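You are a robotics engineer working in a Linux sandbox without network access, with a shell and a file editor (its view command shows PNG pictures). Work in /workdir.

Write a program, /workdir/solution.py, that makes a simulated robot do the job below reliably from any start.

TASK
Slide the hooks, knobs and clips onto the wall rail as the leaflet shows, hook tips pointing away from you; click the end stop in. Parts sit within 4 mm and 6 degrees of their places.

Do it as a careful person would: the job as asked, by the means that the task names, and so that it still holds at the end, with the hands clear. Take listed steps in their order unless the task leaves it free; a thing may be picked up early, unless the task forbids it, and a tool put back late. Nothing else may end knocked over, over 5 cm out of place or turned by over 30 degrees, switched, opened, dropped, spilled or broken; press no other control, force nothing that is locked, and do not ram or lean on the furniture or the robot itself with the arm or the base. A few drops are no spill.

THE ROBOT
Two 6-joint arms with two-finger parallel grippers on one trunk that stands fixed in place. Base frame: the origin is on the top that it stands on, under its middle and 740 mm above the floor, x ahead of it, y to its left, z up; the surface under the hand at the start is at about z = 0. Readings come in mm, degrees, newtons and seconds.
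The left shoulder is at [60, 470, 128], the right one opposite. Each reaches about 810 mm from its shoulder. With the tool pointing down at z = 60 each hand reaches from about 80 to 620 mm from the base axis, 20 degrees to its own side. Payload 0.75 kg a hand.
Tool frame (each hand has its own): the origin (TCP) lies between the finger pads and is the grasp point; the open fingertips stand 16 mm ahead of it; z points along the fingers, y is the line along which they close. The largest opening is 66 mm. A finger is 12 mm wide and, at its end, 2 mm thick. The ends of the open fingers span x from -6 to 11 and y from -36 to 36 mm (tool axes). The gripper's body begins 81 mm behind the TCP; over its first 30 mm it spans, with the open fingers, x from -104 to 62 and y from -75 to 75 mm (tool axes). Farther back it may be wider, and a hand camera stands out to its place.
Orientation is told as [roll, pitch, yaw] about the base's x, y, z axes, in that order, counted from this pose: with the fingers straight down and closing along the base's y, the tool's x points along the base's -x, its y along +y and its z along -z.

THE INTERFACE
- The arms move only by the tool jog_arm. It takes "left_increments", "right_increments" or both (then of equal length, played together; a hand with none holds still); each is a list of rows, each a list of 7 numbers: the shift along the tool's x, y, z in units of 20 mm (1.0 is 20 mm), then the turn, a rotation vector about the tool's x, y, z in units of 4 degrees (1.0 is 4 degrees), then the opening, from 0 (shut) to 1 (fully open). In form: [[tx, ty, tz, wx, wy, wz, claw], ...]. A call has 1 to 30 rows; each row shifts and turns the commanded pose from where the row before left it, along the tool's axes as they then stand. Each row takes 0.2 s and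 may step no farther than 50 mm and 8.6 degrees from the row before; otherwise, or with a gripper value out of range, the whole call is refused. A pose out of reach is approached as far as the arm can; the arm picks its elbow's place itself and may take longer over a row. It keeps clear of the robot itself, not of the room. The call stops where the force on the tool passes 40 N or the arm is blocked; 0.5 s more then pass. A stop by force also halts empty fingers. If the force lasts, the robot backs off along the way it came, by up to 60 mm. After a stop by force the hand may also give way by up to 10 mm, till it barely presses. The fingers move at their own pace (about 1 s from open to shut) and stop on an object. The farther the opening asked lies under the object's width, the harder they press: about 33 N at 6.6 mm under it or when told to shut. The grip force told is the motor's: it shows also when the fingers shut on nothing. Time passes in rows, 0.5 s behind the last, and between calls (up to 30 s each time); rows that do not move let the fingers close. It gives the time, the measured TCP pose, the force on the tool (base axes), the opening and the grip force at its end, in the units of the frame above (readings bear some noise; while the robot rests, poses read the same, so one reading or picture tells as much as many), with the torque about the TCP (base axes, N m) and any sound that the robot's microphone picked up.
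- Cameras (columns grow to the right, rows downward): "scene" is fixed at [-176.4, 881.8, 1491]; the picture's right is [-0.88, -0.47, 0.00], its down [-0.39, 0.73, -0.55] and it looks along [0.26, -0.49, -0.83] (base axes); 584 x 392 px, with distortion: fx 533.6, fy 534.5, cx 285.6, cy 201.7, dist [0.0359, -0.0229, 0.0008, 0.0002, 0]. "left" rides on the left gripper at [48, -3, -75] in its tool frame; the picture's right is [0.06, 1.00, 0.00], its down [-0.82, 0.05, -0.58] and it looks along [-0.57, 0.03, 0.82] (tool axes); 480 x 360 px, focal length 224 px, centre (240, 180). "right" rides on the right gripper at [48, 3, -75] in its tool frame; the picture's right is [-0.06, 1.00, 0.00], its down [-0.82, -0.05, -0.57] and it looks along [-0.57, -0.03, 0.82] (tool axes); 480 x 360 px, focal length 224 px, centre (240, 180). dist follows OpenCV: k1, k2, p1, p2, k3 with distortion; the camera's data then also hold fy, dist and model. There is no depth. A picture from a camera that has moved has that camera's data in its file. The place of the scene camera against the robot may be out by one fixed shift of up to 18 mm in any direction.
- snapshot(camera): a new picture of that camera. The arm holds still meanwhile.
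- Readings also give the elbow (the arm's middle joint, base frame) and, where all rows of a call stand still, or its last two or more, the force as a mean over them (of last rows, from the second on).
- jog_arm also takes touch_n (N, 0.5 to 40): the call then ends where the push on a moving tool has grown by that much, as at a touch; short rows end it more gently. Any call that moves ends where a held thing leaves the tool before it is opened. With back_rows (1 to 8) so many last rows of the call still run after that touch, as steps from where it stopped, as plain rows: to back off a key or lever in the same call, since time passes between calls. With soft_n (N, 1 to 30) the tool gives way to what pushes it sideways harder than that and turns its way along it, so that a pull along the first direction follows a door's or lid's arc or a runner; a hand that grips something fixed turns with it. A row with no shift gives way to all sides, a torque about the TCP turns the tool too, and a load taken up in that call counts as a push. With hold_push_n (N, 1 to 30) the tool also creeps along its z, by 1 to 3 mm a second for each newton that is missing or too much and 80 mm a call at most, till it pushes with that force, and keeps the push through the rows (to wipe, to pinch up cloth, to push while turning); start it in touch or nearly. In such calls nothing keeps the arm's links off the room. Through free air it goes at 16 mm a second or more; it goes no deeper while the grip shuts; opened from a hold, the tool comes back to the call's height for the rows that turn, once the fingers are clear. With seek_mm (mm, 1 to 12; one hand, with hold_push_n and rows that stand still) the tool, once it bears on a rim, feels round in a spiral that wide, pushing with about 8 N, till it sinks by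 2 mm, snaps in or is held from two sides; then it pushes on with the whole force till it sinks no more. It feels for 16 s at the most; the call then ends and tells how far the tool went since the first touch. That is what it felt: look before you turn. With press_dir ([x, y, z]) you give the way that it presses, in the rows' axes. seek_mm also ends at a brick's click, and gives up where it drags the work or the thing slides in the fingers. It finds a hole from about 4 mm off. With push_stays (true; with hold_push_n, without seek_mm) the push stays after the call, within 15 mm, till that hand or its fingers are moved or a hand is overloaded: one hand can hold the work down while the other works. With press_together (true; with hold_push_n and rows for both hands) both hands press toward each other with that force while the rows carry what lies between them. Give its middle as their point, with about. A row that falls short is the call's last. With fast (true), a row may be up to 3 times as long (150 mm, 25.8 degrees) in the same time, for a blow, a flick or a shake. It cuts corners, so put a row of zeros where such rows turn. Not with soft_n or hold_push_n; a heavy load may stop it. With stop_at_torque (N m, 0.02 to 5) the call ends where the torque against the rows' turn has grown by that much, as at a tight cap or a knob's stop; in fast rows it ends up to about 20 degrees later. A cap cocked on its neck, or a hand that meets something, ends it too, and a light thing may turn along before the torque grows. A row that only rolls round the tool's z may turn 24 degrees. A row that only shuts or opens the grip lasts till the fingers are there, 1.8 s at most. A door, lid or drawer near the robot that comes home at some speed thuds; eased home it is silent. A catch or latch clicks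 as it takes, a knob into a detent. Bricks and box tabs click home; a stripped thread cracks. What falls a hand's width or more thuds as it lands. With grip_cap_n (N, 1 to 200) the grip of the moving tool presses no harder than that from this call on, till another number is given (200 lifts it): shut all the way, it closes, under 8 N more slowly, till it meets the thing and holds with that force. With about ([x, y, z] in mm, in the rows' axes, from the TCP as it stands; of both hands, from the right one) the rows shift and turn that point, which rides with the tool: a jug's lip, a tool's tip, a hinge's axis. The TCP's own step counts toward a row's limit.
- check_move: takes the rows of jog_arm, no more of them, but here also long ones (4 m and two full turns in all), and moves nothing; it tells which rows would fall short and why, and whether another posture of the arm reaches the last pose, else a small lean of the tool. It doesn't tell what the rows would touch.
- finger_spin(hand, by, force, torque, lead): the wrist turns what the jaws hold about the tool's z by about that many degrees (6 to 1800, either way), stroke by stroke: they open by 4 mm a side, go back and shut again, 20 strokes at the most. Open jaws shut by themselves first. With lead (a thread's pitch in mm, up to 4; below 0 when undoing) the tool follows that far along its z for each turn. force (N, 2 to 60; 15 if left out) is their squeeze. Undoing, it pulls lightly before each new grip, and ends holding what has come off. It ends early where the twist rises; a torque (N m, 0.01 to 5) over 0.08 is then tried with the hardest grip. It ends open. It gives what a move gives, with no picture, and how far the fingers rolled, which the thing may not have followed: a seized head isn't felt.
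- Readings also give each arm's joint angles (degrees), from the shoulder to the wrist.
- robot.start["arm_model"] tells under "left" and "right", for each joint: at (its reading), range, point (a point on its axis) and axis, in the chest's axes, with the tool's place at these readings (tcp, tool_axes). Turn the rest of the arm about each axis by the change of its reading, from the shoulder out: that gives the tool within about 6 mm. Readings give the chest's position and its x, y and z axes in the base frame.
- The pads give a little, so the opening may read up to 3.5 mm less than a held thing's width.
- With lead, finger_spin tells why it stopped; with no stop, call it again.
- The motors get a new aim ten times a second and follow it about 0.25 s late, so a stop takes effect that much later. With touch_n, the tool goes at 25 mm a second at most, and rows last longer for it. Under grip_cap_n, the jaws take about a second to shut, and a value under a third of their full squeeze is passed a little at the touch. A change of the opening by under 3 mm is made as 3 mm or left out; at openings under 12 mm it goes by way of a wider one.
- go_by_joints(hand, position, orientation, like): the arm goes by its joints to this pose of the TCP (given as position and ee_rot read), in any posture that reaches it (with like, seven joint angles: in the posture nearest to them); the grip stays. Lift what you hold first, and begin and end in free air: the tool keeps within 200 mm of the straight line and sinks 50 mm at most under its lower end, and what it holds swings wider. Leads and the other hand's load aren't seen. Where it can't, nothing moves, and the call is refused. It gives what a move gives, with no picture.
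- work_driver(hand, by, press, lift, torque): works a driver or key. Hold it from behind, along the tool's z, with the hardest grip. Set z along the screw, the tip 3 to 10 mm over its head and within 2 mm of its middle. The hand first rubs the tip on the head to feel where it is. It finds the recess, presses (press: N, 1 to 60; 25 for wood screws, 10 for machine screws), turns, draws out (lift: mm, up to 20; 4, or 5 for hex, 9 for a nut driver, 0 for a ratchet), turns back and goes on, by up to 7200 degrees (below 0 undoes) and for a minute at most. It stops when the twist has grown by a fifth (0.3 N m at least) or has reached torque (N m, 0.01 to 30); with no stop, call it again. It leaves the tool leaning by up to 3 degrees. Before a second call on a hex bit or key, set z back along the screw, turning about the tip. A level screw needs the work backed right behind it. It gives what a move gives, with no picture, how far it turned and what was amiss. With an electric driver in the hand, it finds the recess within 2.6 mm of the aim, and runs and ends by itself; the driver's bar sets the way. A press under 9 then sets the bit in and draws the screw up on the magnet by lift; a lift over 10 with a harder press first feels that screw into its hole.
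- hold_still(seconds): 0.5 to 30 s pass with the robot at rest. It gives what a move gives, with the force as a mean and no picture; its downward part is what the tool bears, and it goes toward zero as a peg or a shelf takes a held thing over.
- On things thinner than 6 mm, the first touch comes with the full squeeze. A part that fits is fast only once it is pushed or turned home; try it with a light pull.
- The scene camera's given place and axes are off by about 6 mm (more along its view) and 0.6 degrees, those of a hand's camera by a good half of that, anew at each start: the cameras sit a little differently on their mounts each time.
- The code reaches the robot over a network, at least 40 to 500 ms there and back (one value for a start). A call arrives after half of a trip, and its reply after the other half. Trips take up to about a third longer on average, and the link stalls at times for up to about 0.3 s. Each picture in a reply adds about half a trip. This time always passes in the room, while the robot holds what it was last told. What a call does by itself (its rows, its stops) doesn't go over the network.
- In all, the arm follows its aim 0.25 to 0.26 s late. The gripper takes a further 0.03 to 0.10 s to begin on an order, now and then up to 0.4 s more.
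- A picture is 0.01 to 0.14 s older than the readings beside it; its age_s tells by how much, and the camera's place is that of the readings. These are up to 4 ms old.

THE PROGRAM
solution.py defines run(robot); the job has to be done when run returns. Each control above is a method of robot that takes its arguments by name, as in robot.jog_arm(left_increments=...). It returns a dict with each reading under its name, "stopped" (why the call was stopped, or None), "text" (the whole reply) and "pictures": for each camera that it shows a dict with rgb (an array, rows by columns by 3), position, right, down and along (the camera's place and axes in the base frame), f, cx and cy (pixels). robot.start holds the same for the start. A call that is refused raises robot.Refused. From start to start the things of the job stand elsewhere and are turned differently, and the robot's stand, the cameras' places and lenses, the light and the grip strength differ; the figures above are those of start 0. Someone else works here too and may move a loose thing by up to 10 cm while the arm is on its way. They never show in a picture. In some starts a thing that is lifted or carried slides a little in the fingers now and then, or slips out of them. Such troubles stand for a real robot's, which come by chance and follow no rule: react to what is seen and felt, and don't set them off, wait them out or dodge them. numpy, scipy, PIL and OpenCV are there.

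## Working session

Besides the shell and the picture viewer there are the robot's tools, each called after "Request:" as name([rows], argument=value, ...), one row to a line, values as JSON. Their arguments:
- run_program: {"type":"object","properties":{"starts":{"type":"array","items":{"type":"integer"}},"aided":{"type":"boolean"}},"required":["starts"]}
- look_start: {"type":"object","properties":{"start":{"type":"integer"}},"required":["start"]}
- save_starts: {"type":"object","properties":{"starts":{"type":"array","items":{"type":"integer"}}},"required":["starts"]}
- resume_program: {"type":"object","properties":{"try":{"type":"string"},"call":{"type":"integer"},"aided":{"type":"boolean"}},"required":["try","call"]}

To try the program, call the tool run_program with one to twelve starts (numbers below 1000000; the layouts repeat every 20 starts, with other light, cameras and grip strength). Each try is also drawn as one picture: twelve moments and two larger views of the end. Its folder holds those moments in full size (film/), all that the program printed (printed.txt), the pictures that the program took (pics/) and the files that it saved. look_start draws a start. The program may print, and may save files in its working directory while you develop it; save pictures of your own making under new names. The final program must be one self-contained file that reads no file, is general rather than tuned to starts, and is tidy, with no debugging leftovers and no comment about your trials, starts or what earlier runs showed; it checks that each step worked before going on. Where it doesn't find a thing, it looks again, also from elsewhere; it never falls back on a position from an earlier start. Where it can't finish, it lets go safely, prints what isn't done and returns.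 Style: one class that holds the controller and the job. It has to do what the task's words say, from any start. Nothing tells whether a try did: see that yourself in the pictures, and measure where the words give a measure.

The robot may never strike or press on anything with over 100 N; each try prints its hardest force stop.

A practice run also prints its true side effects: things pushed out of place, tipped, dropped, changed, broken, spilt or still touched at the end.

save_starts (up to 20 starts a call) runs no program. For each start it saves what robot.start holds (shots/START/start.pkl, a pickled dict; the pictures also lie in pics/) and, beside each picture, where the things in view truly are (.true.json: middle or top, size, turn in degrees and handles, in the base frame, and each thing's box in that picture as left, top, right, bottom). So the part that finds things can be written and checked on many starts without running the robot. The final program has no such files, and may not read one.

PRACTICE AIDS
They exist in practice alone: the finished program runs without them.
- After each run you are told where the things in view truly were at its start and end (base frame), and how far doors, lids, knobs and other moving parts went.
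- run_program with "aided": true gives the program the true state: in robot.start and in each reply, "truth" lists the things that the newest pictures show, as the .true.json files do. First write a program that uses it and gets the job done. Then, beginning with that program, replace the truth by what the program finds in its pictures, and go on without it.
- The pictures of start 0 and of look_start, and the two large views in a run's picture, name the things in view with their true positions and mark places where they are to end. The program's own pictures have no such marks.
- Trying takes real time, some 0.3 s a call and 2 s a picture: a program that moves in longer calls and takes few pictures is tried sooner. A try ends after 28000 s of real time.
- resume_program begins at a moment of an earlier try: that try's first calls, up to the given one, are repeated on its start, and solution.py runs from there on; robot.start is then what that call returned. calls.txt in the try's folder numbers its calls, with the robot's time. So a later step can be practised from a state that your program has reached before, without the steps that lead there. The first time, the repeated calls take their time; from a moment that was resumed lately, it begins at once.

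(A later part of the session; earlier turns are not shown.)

View /workdir/m0.png

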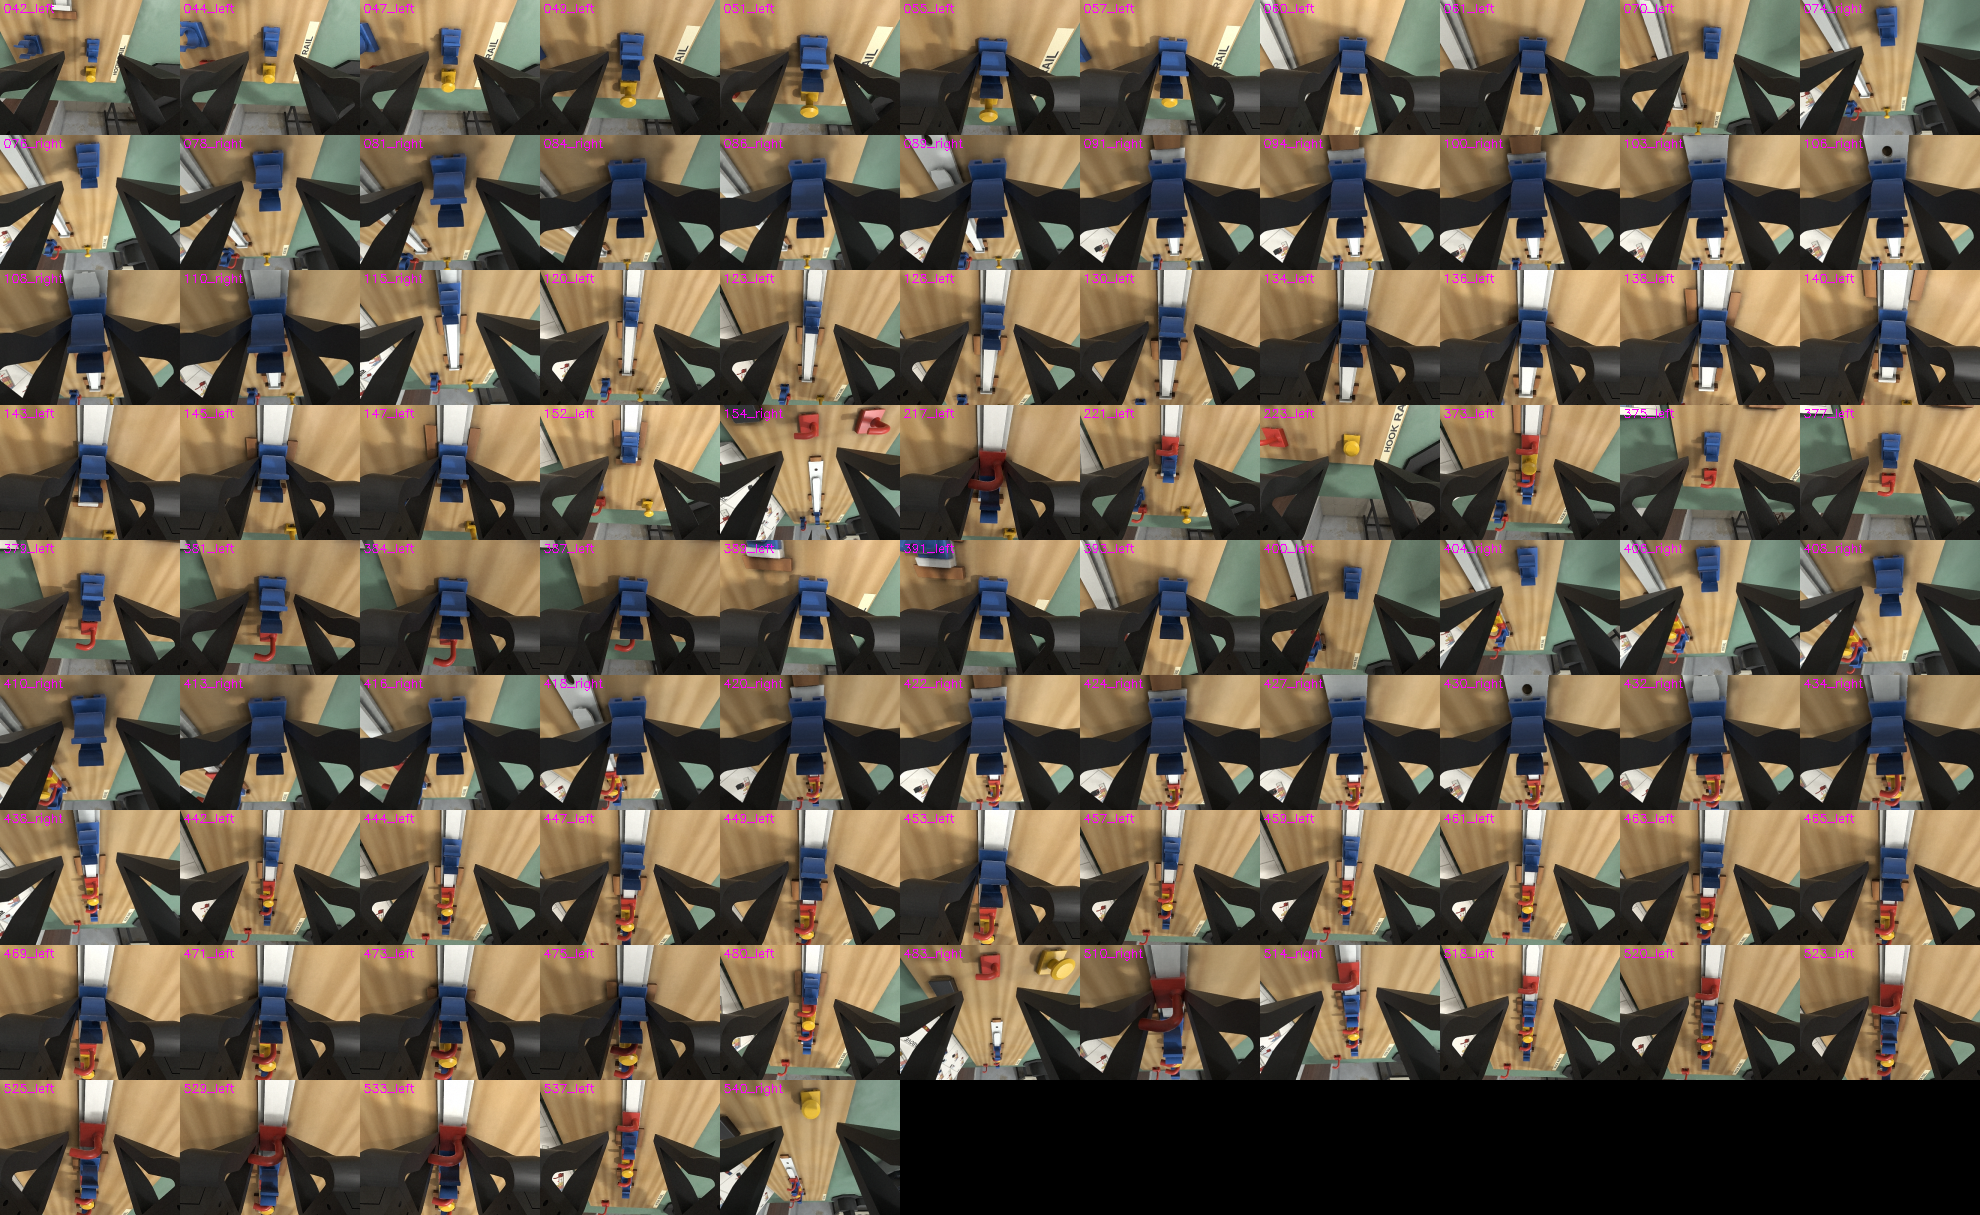

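View /workdir/m1.png

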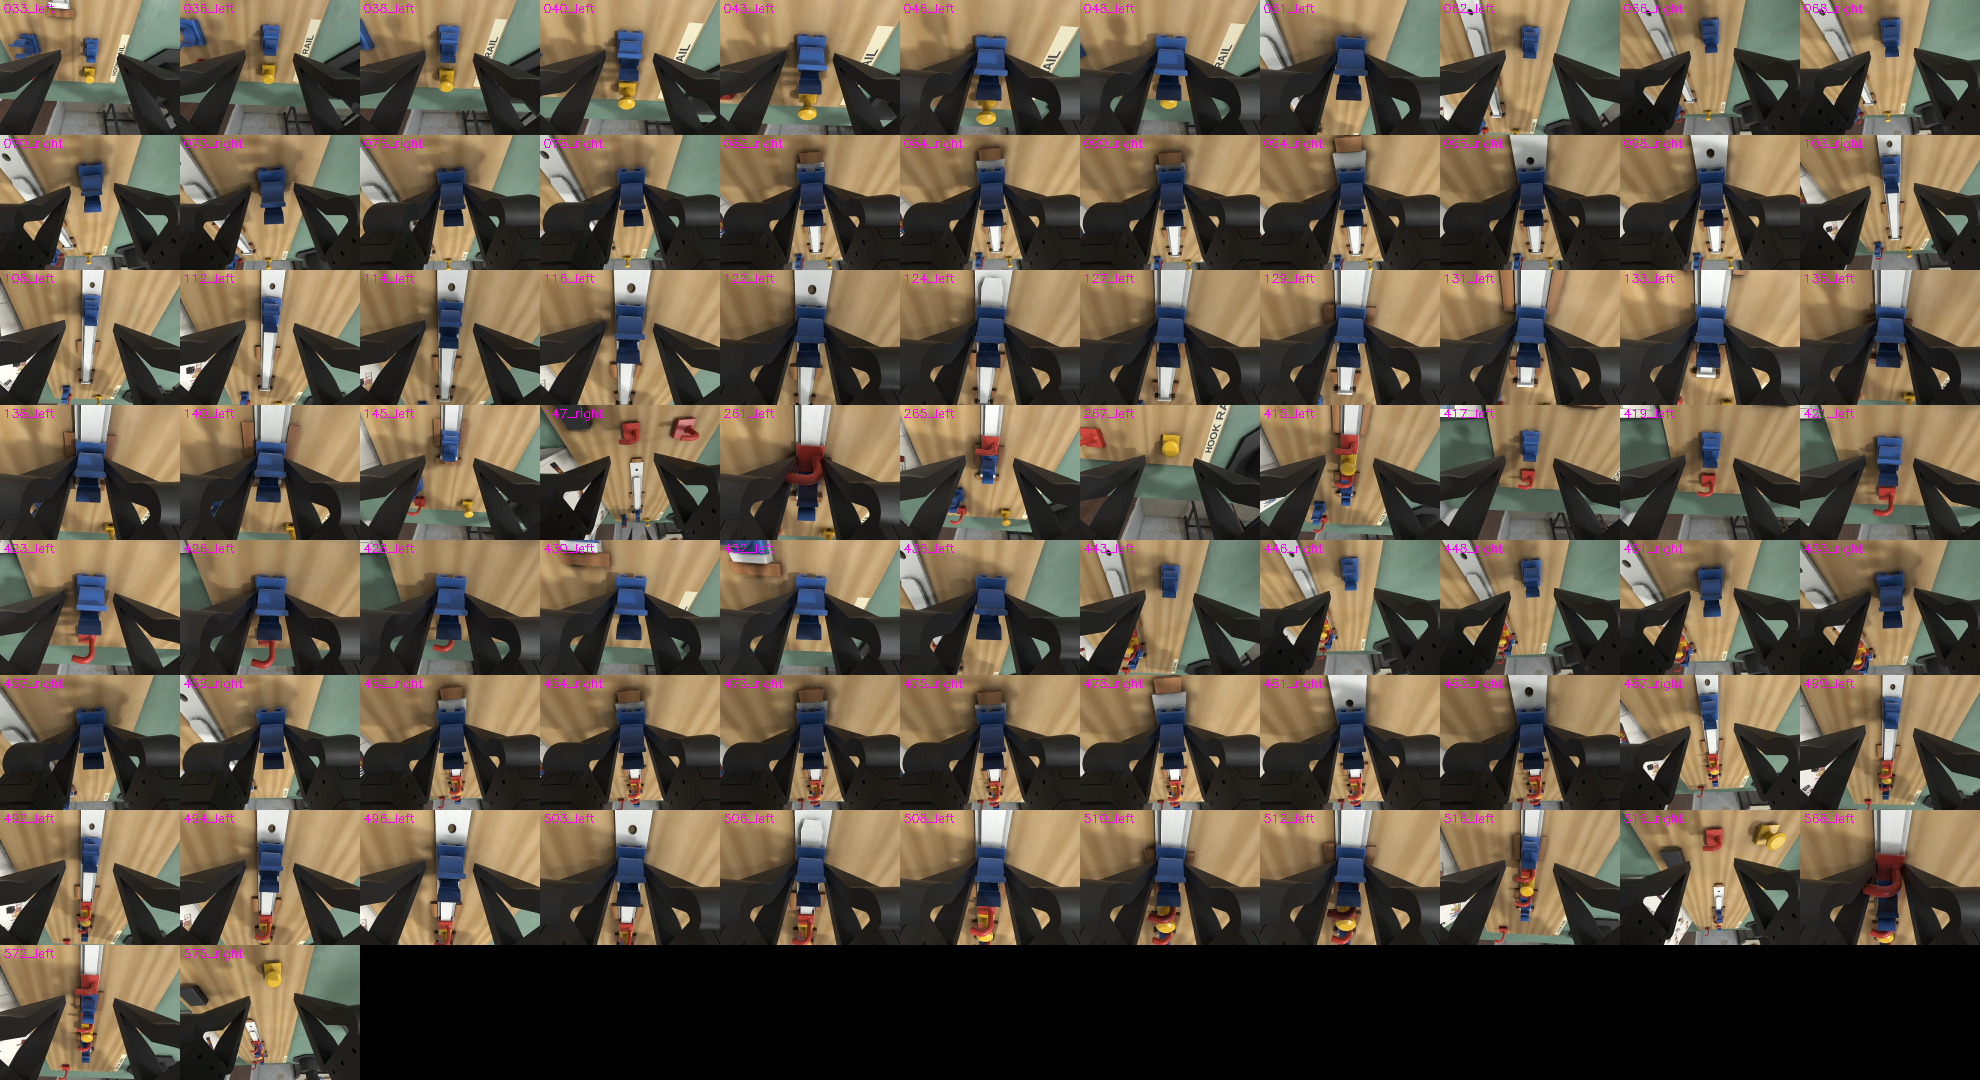

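View /workdir/z.png

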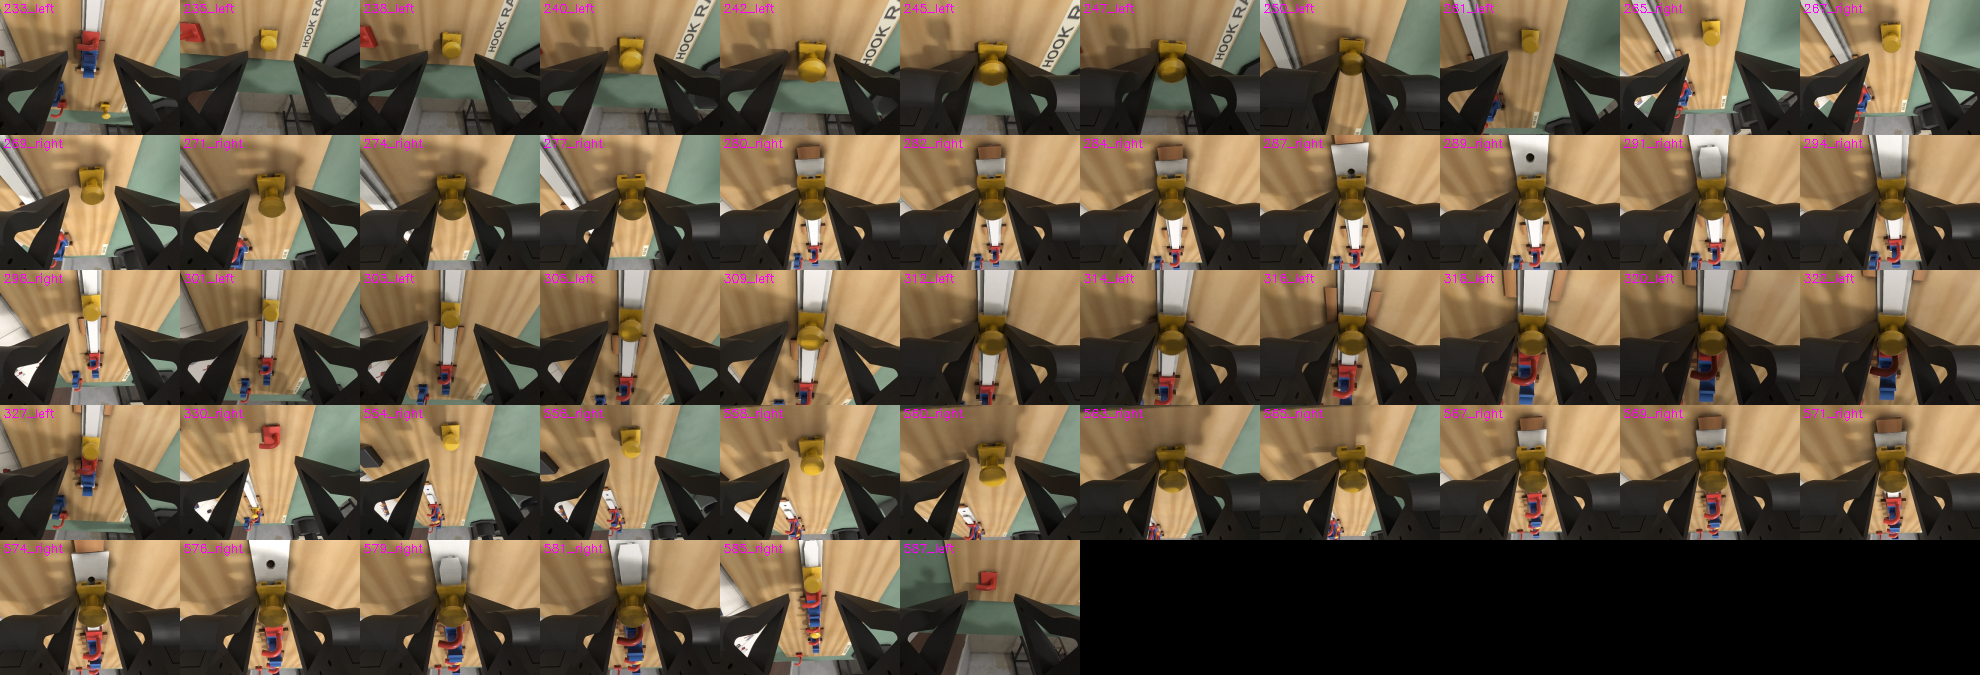

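View /workdir/z1.png

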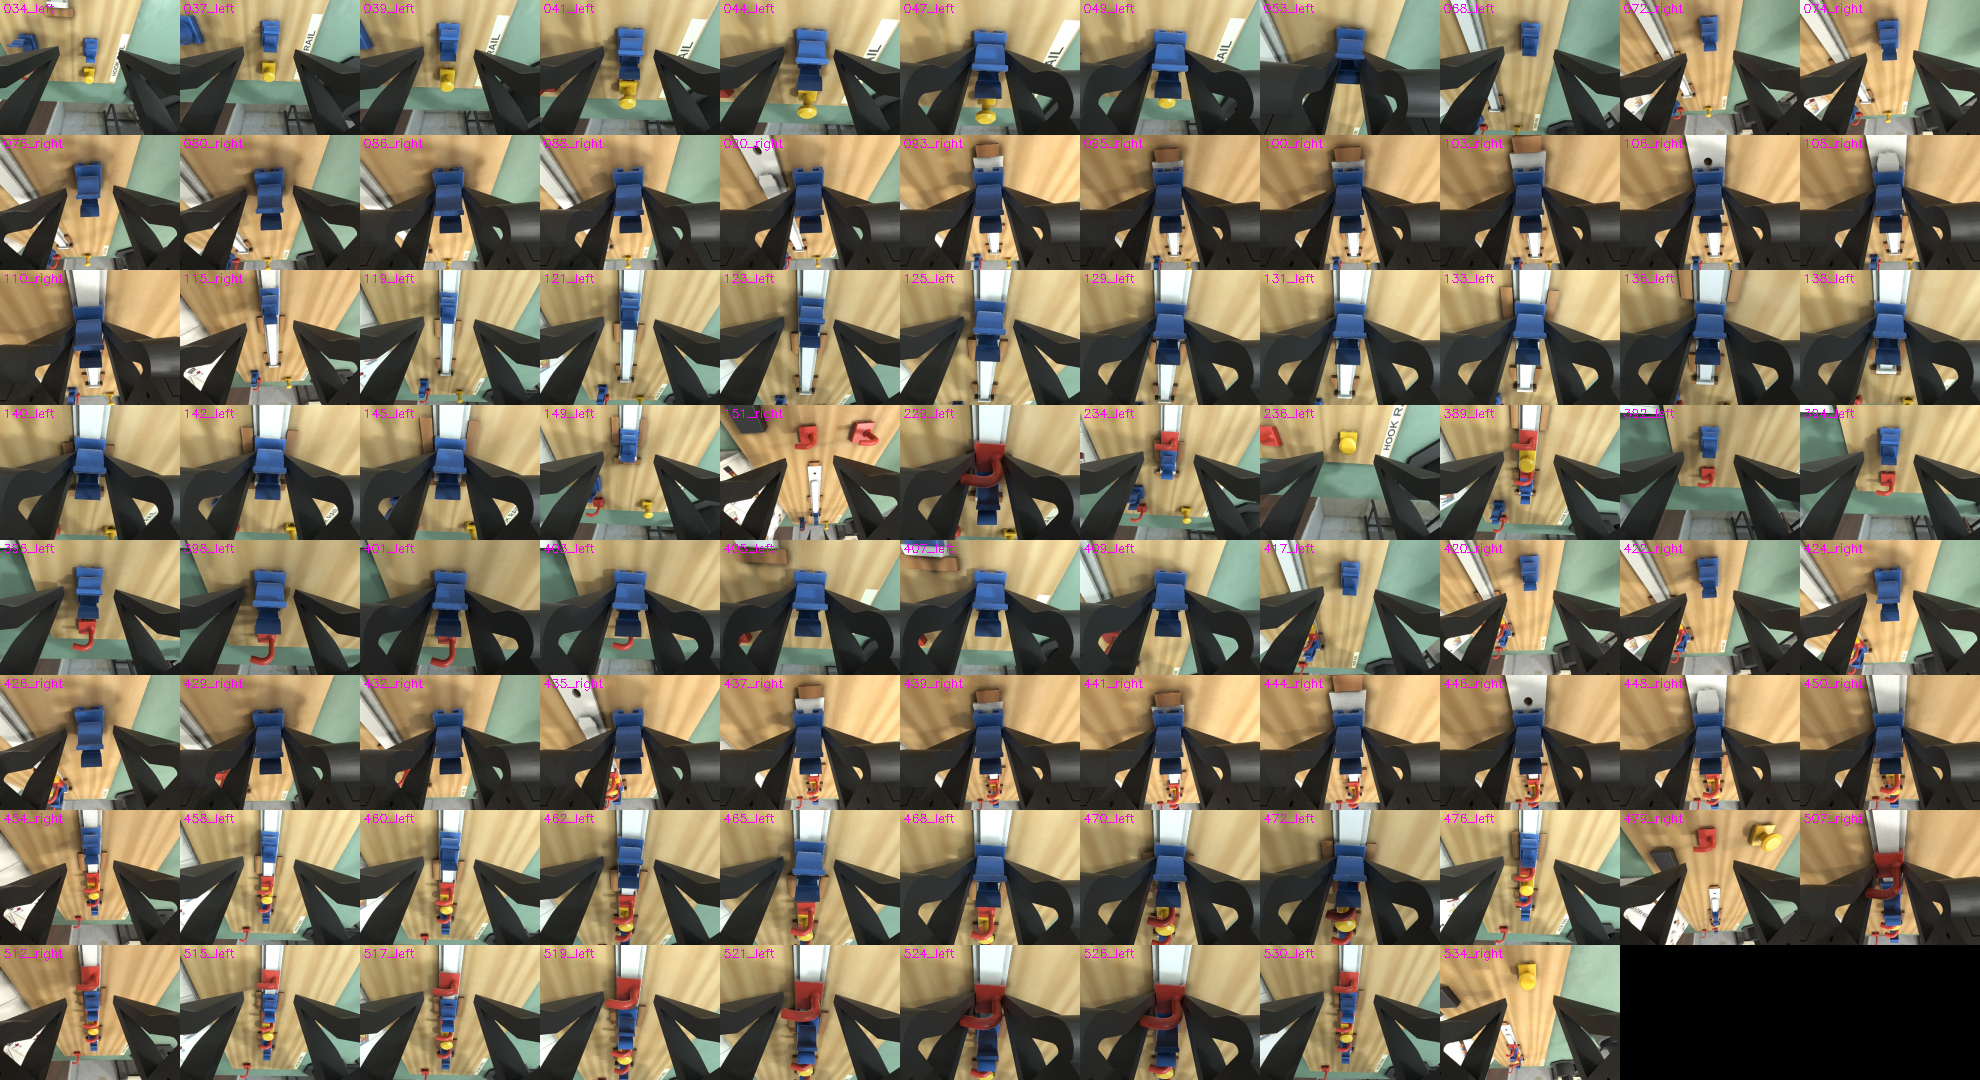

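```bash
cd /workdir && cmp solution.py runs/026_start123408/solution.py && cmp solution.py runs/025_start100/solution.py && echo "solution.py is the tested file"; grep -nE "open\(|truth|pickle|imwrite|imread|debug|TODO" solution.py; grep -c "^class " solution.py; cat runs/025_*/printed.txt runs/026_*/printed.txt | sed -E 's/(clip|hook|knob)/PART/; s/(left|right) arm was stopped.*held thing left.*/arm: held thing left the tool/' | sort | uniq -c; grep -l "Trying again" runs/02[56]_*/printed.txt | wc -l
```

```text
solution.py is the tested file
1
     24 Done: all parts are on the rail and the end stop has clicked in.
      5 Trying again: the PART has slid in the fingers
      2 Trying again: the PART isn't gripped across its base
      2 Trying again: the PART isn't seen in the fingers
      7 Trying again: the PART isn't where it was
      3 Trying again: the arm: held thing left the tool
18
```

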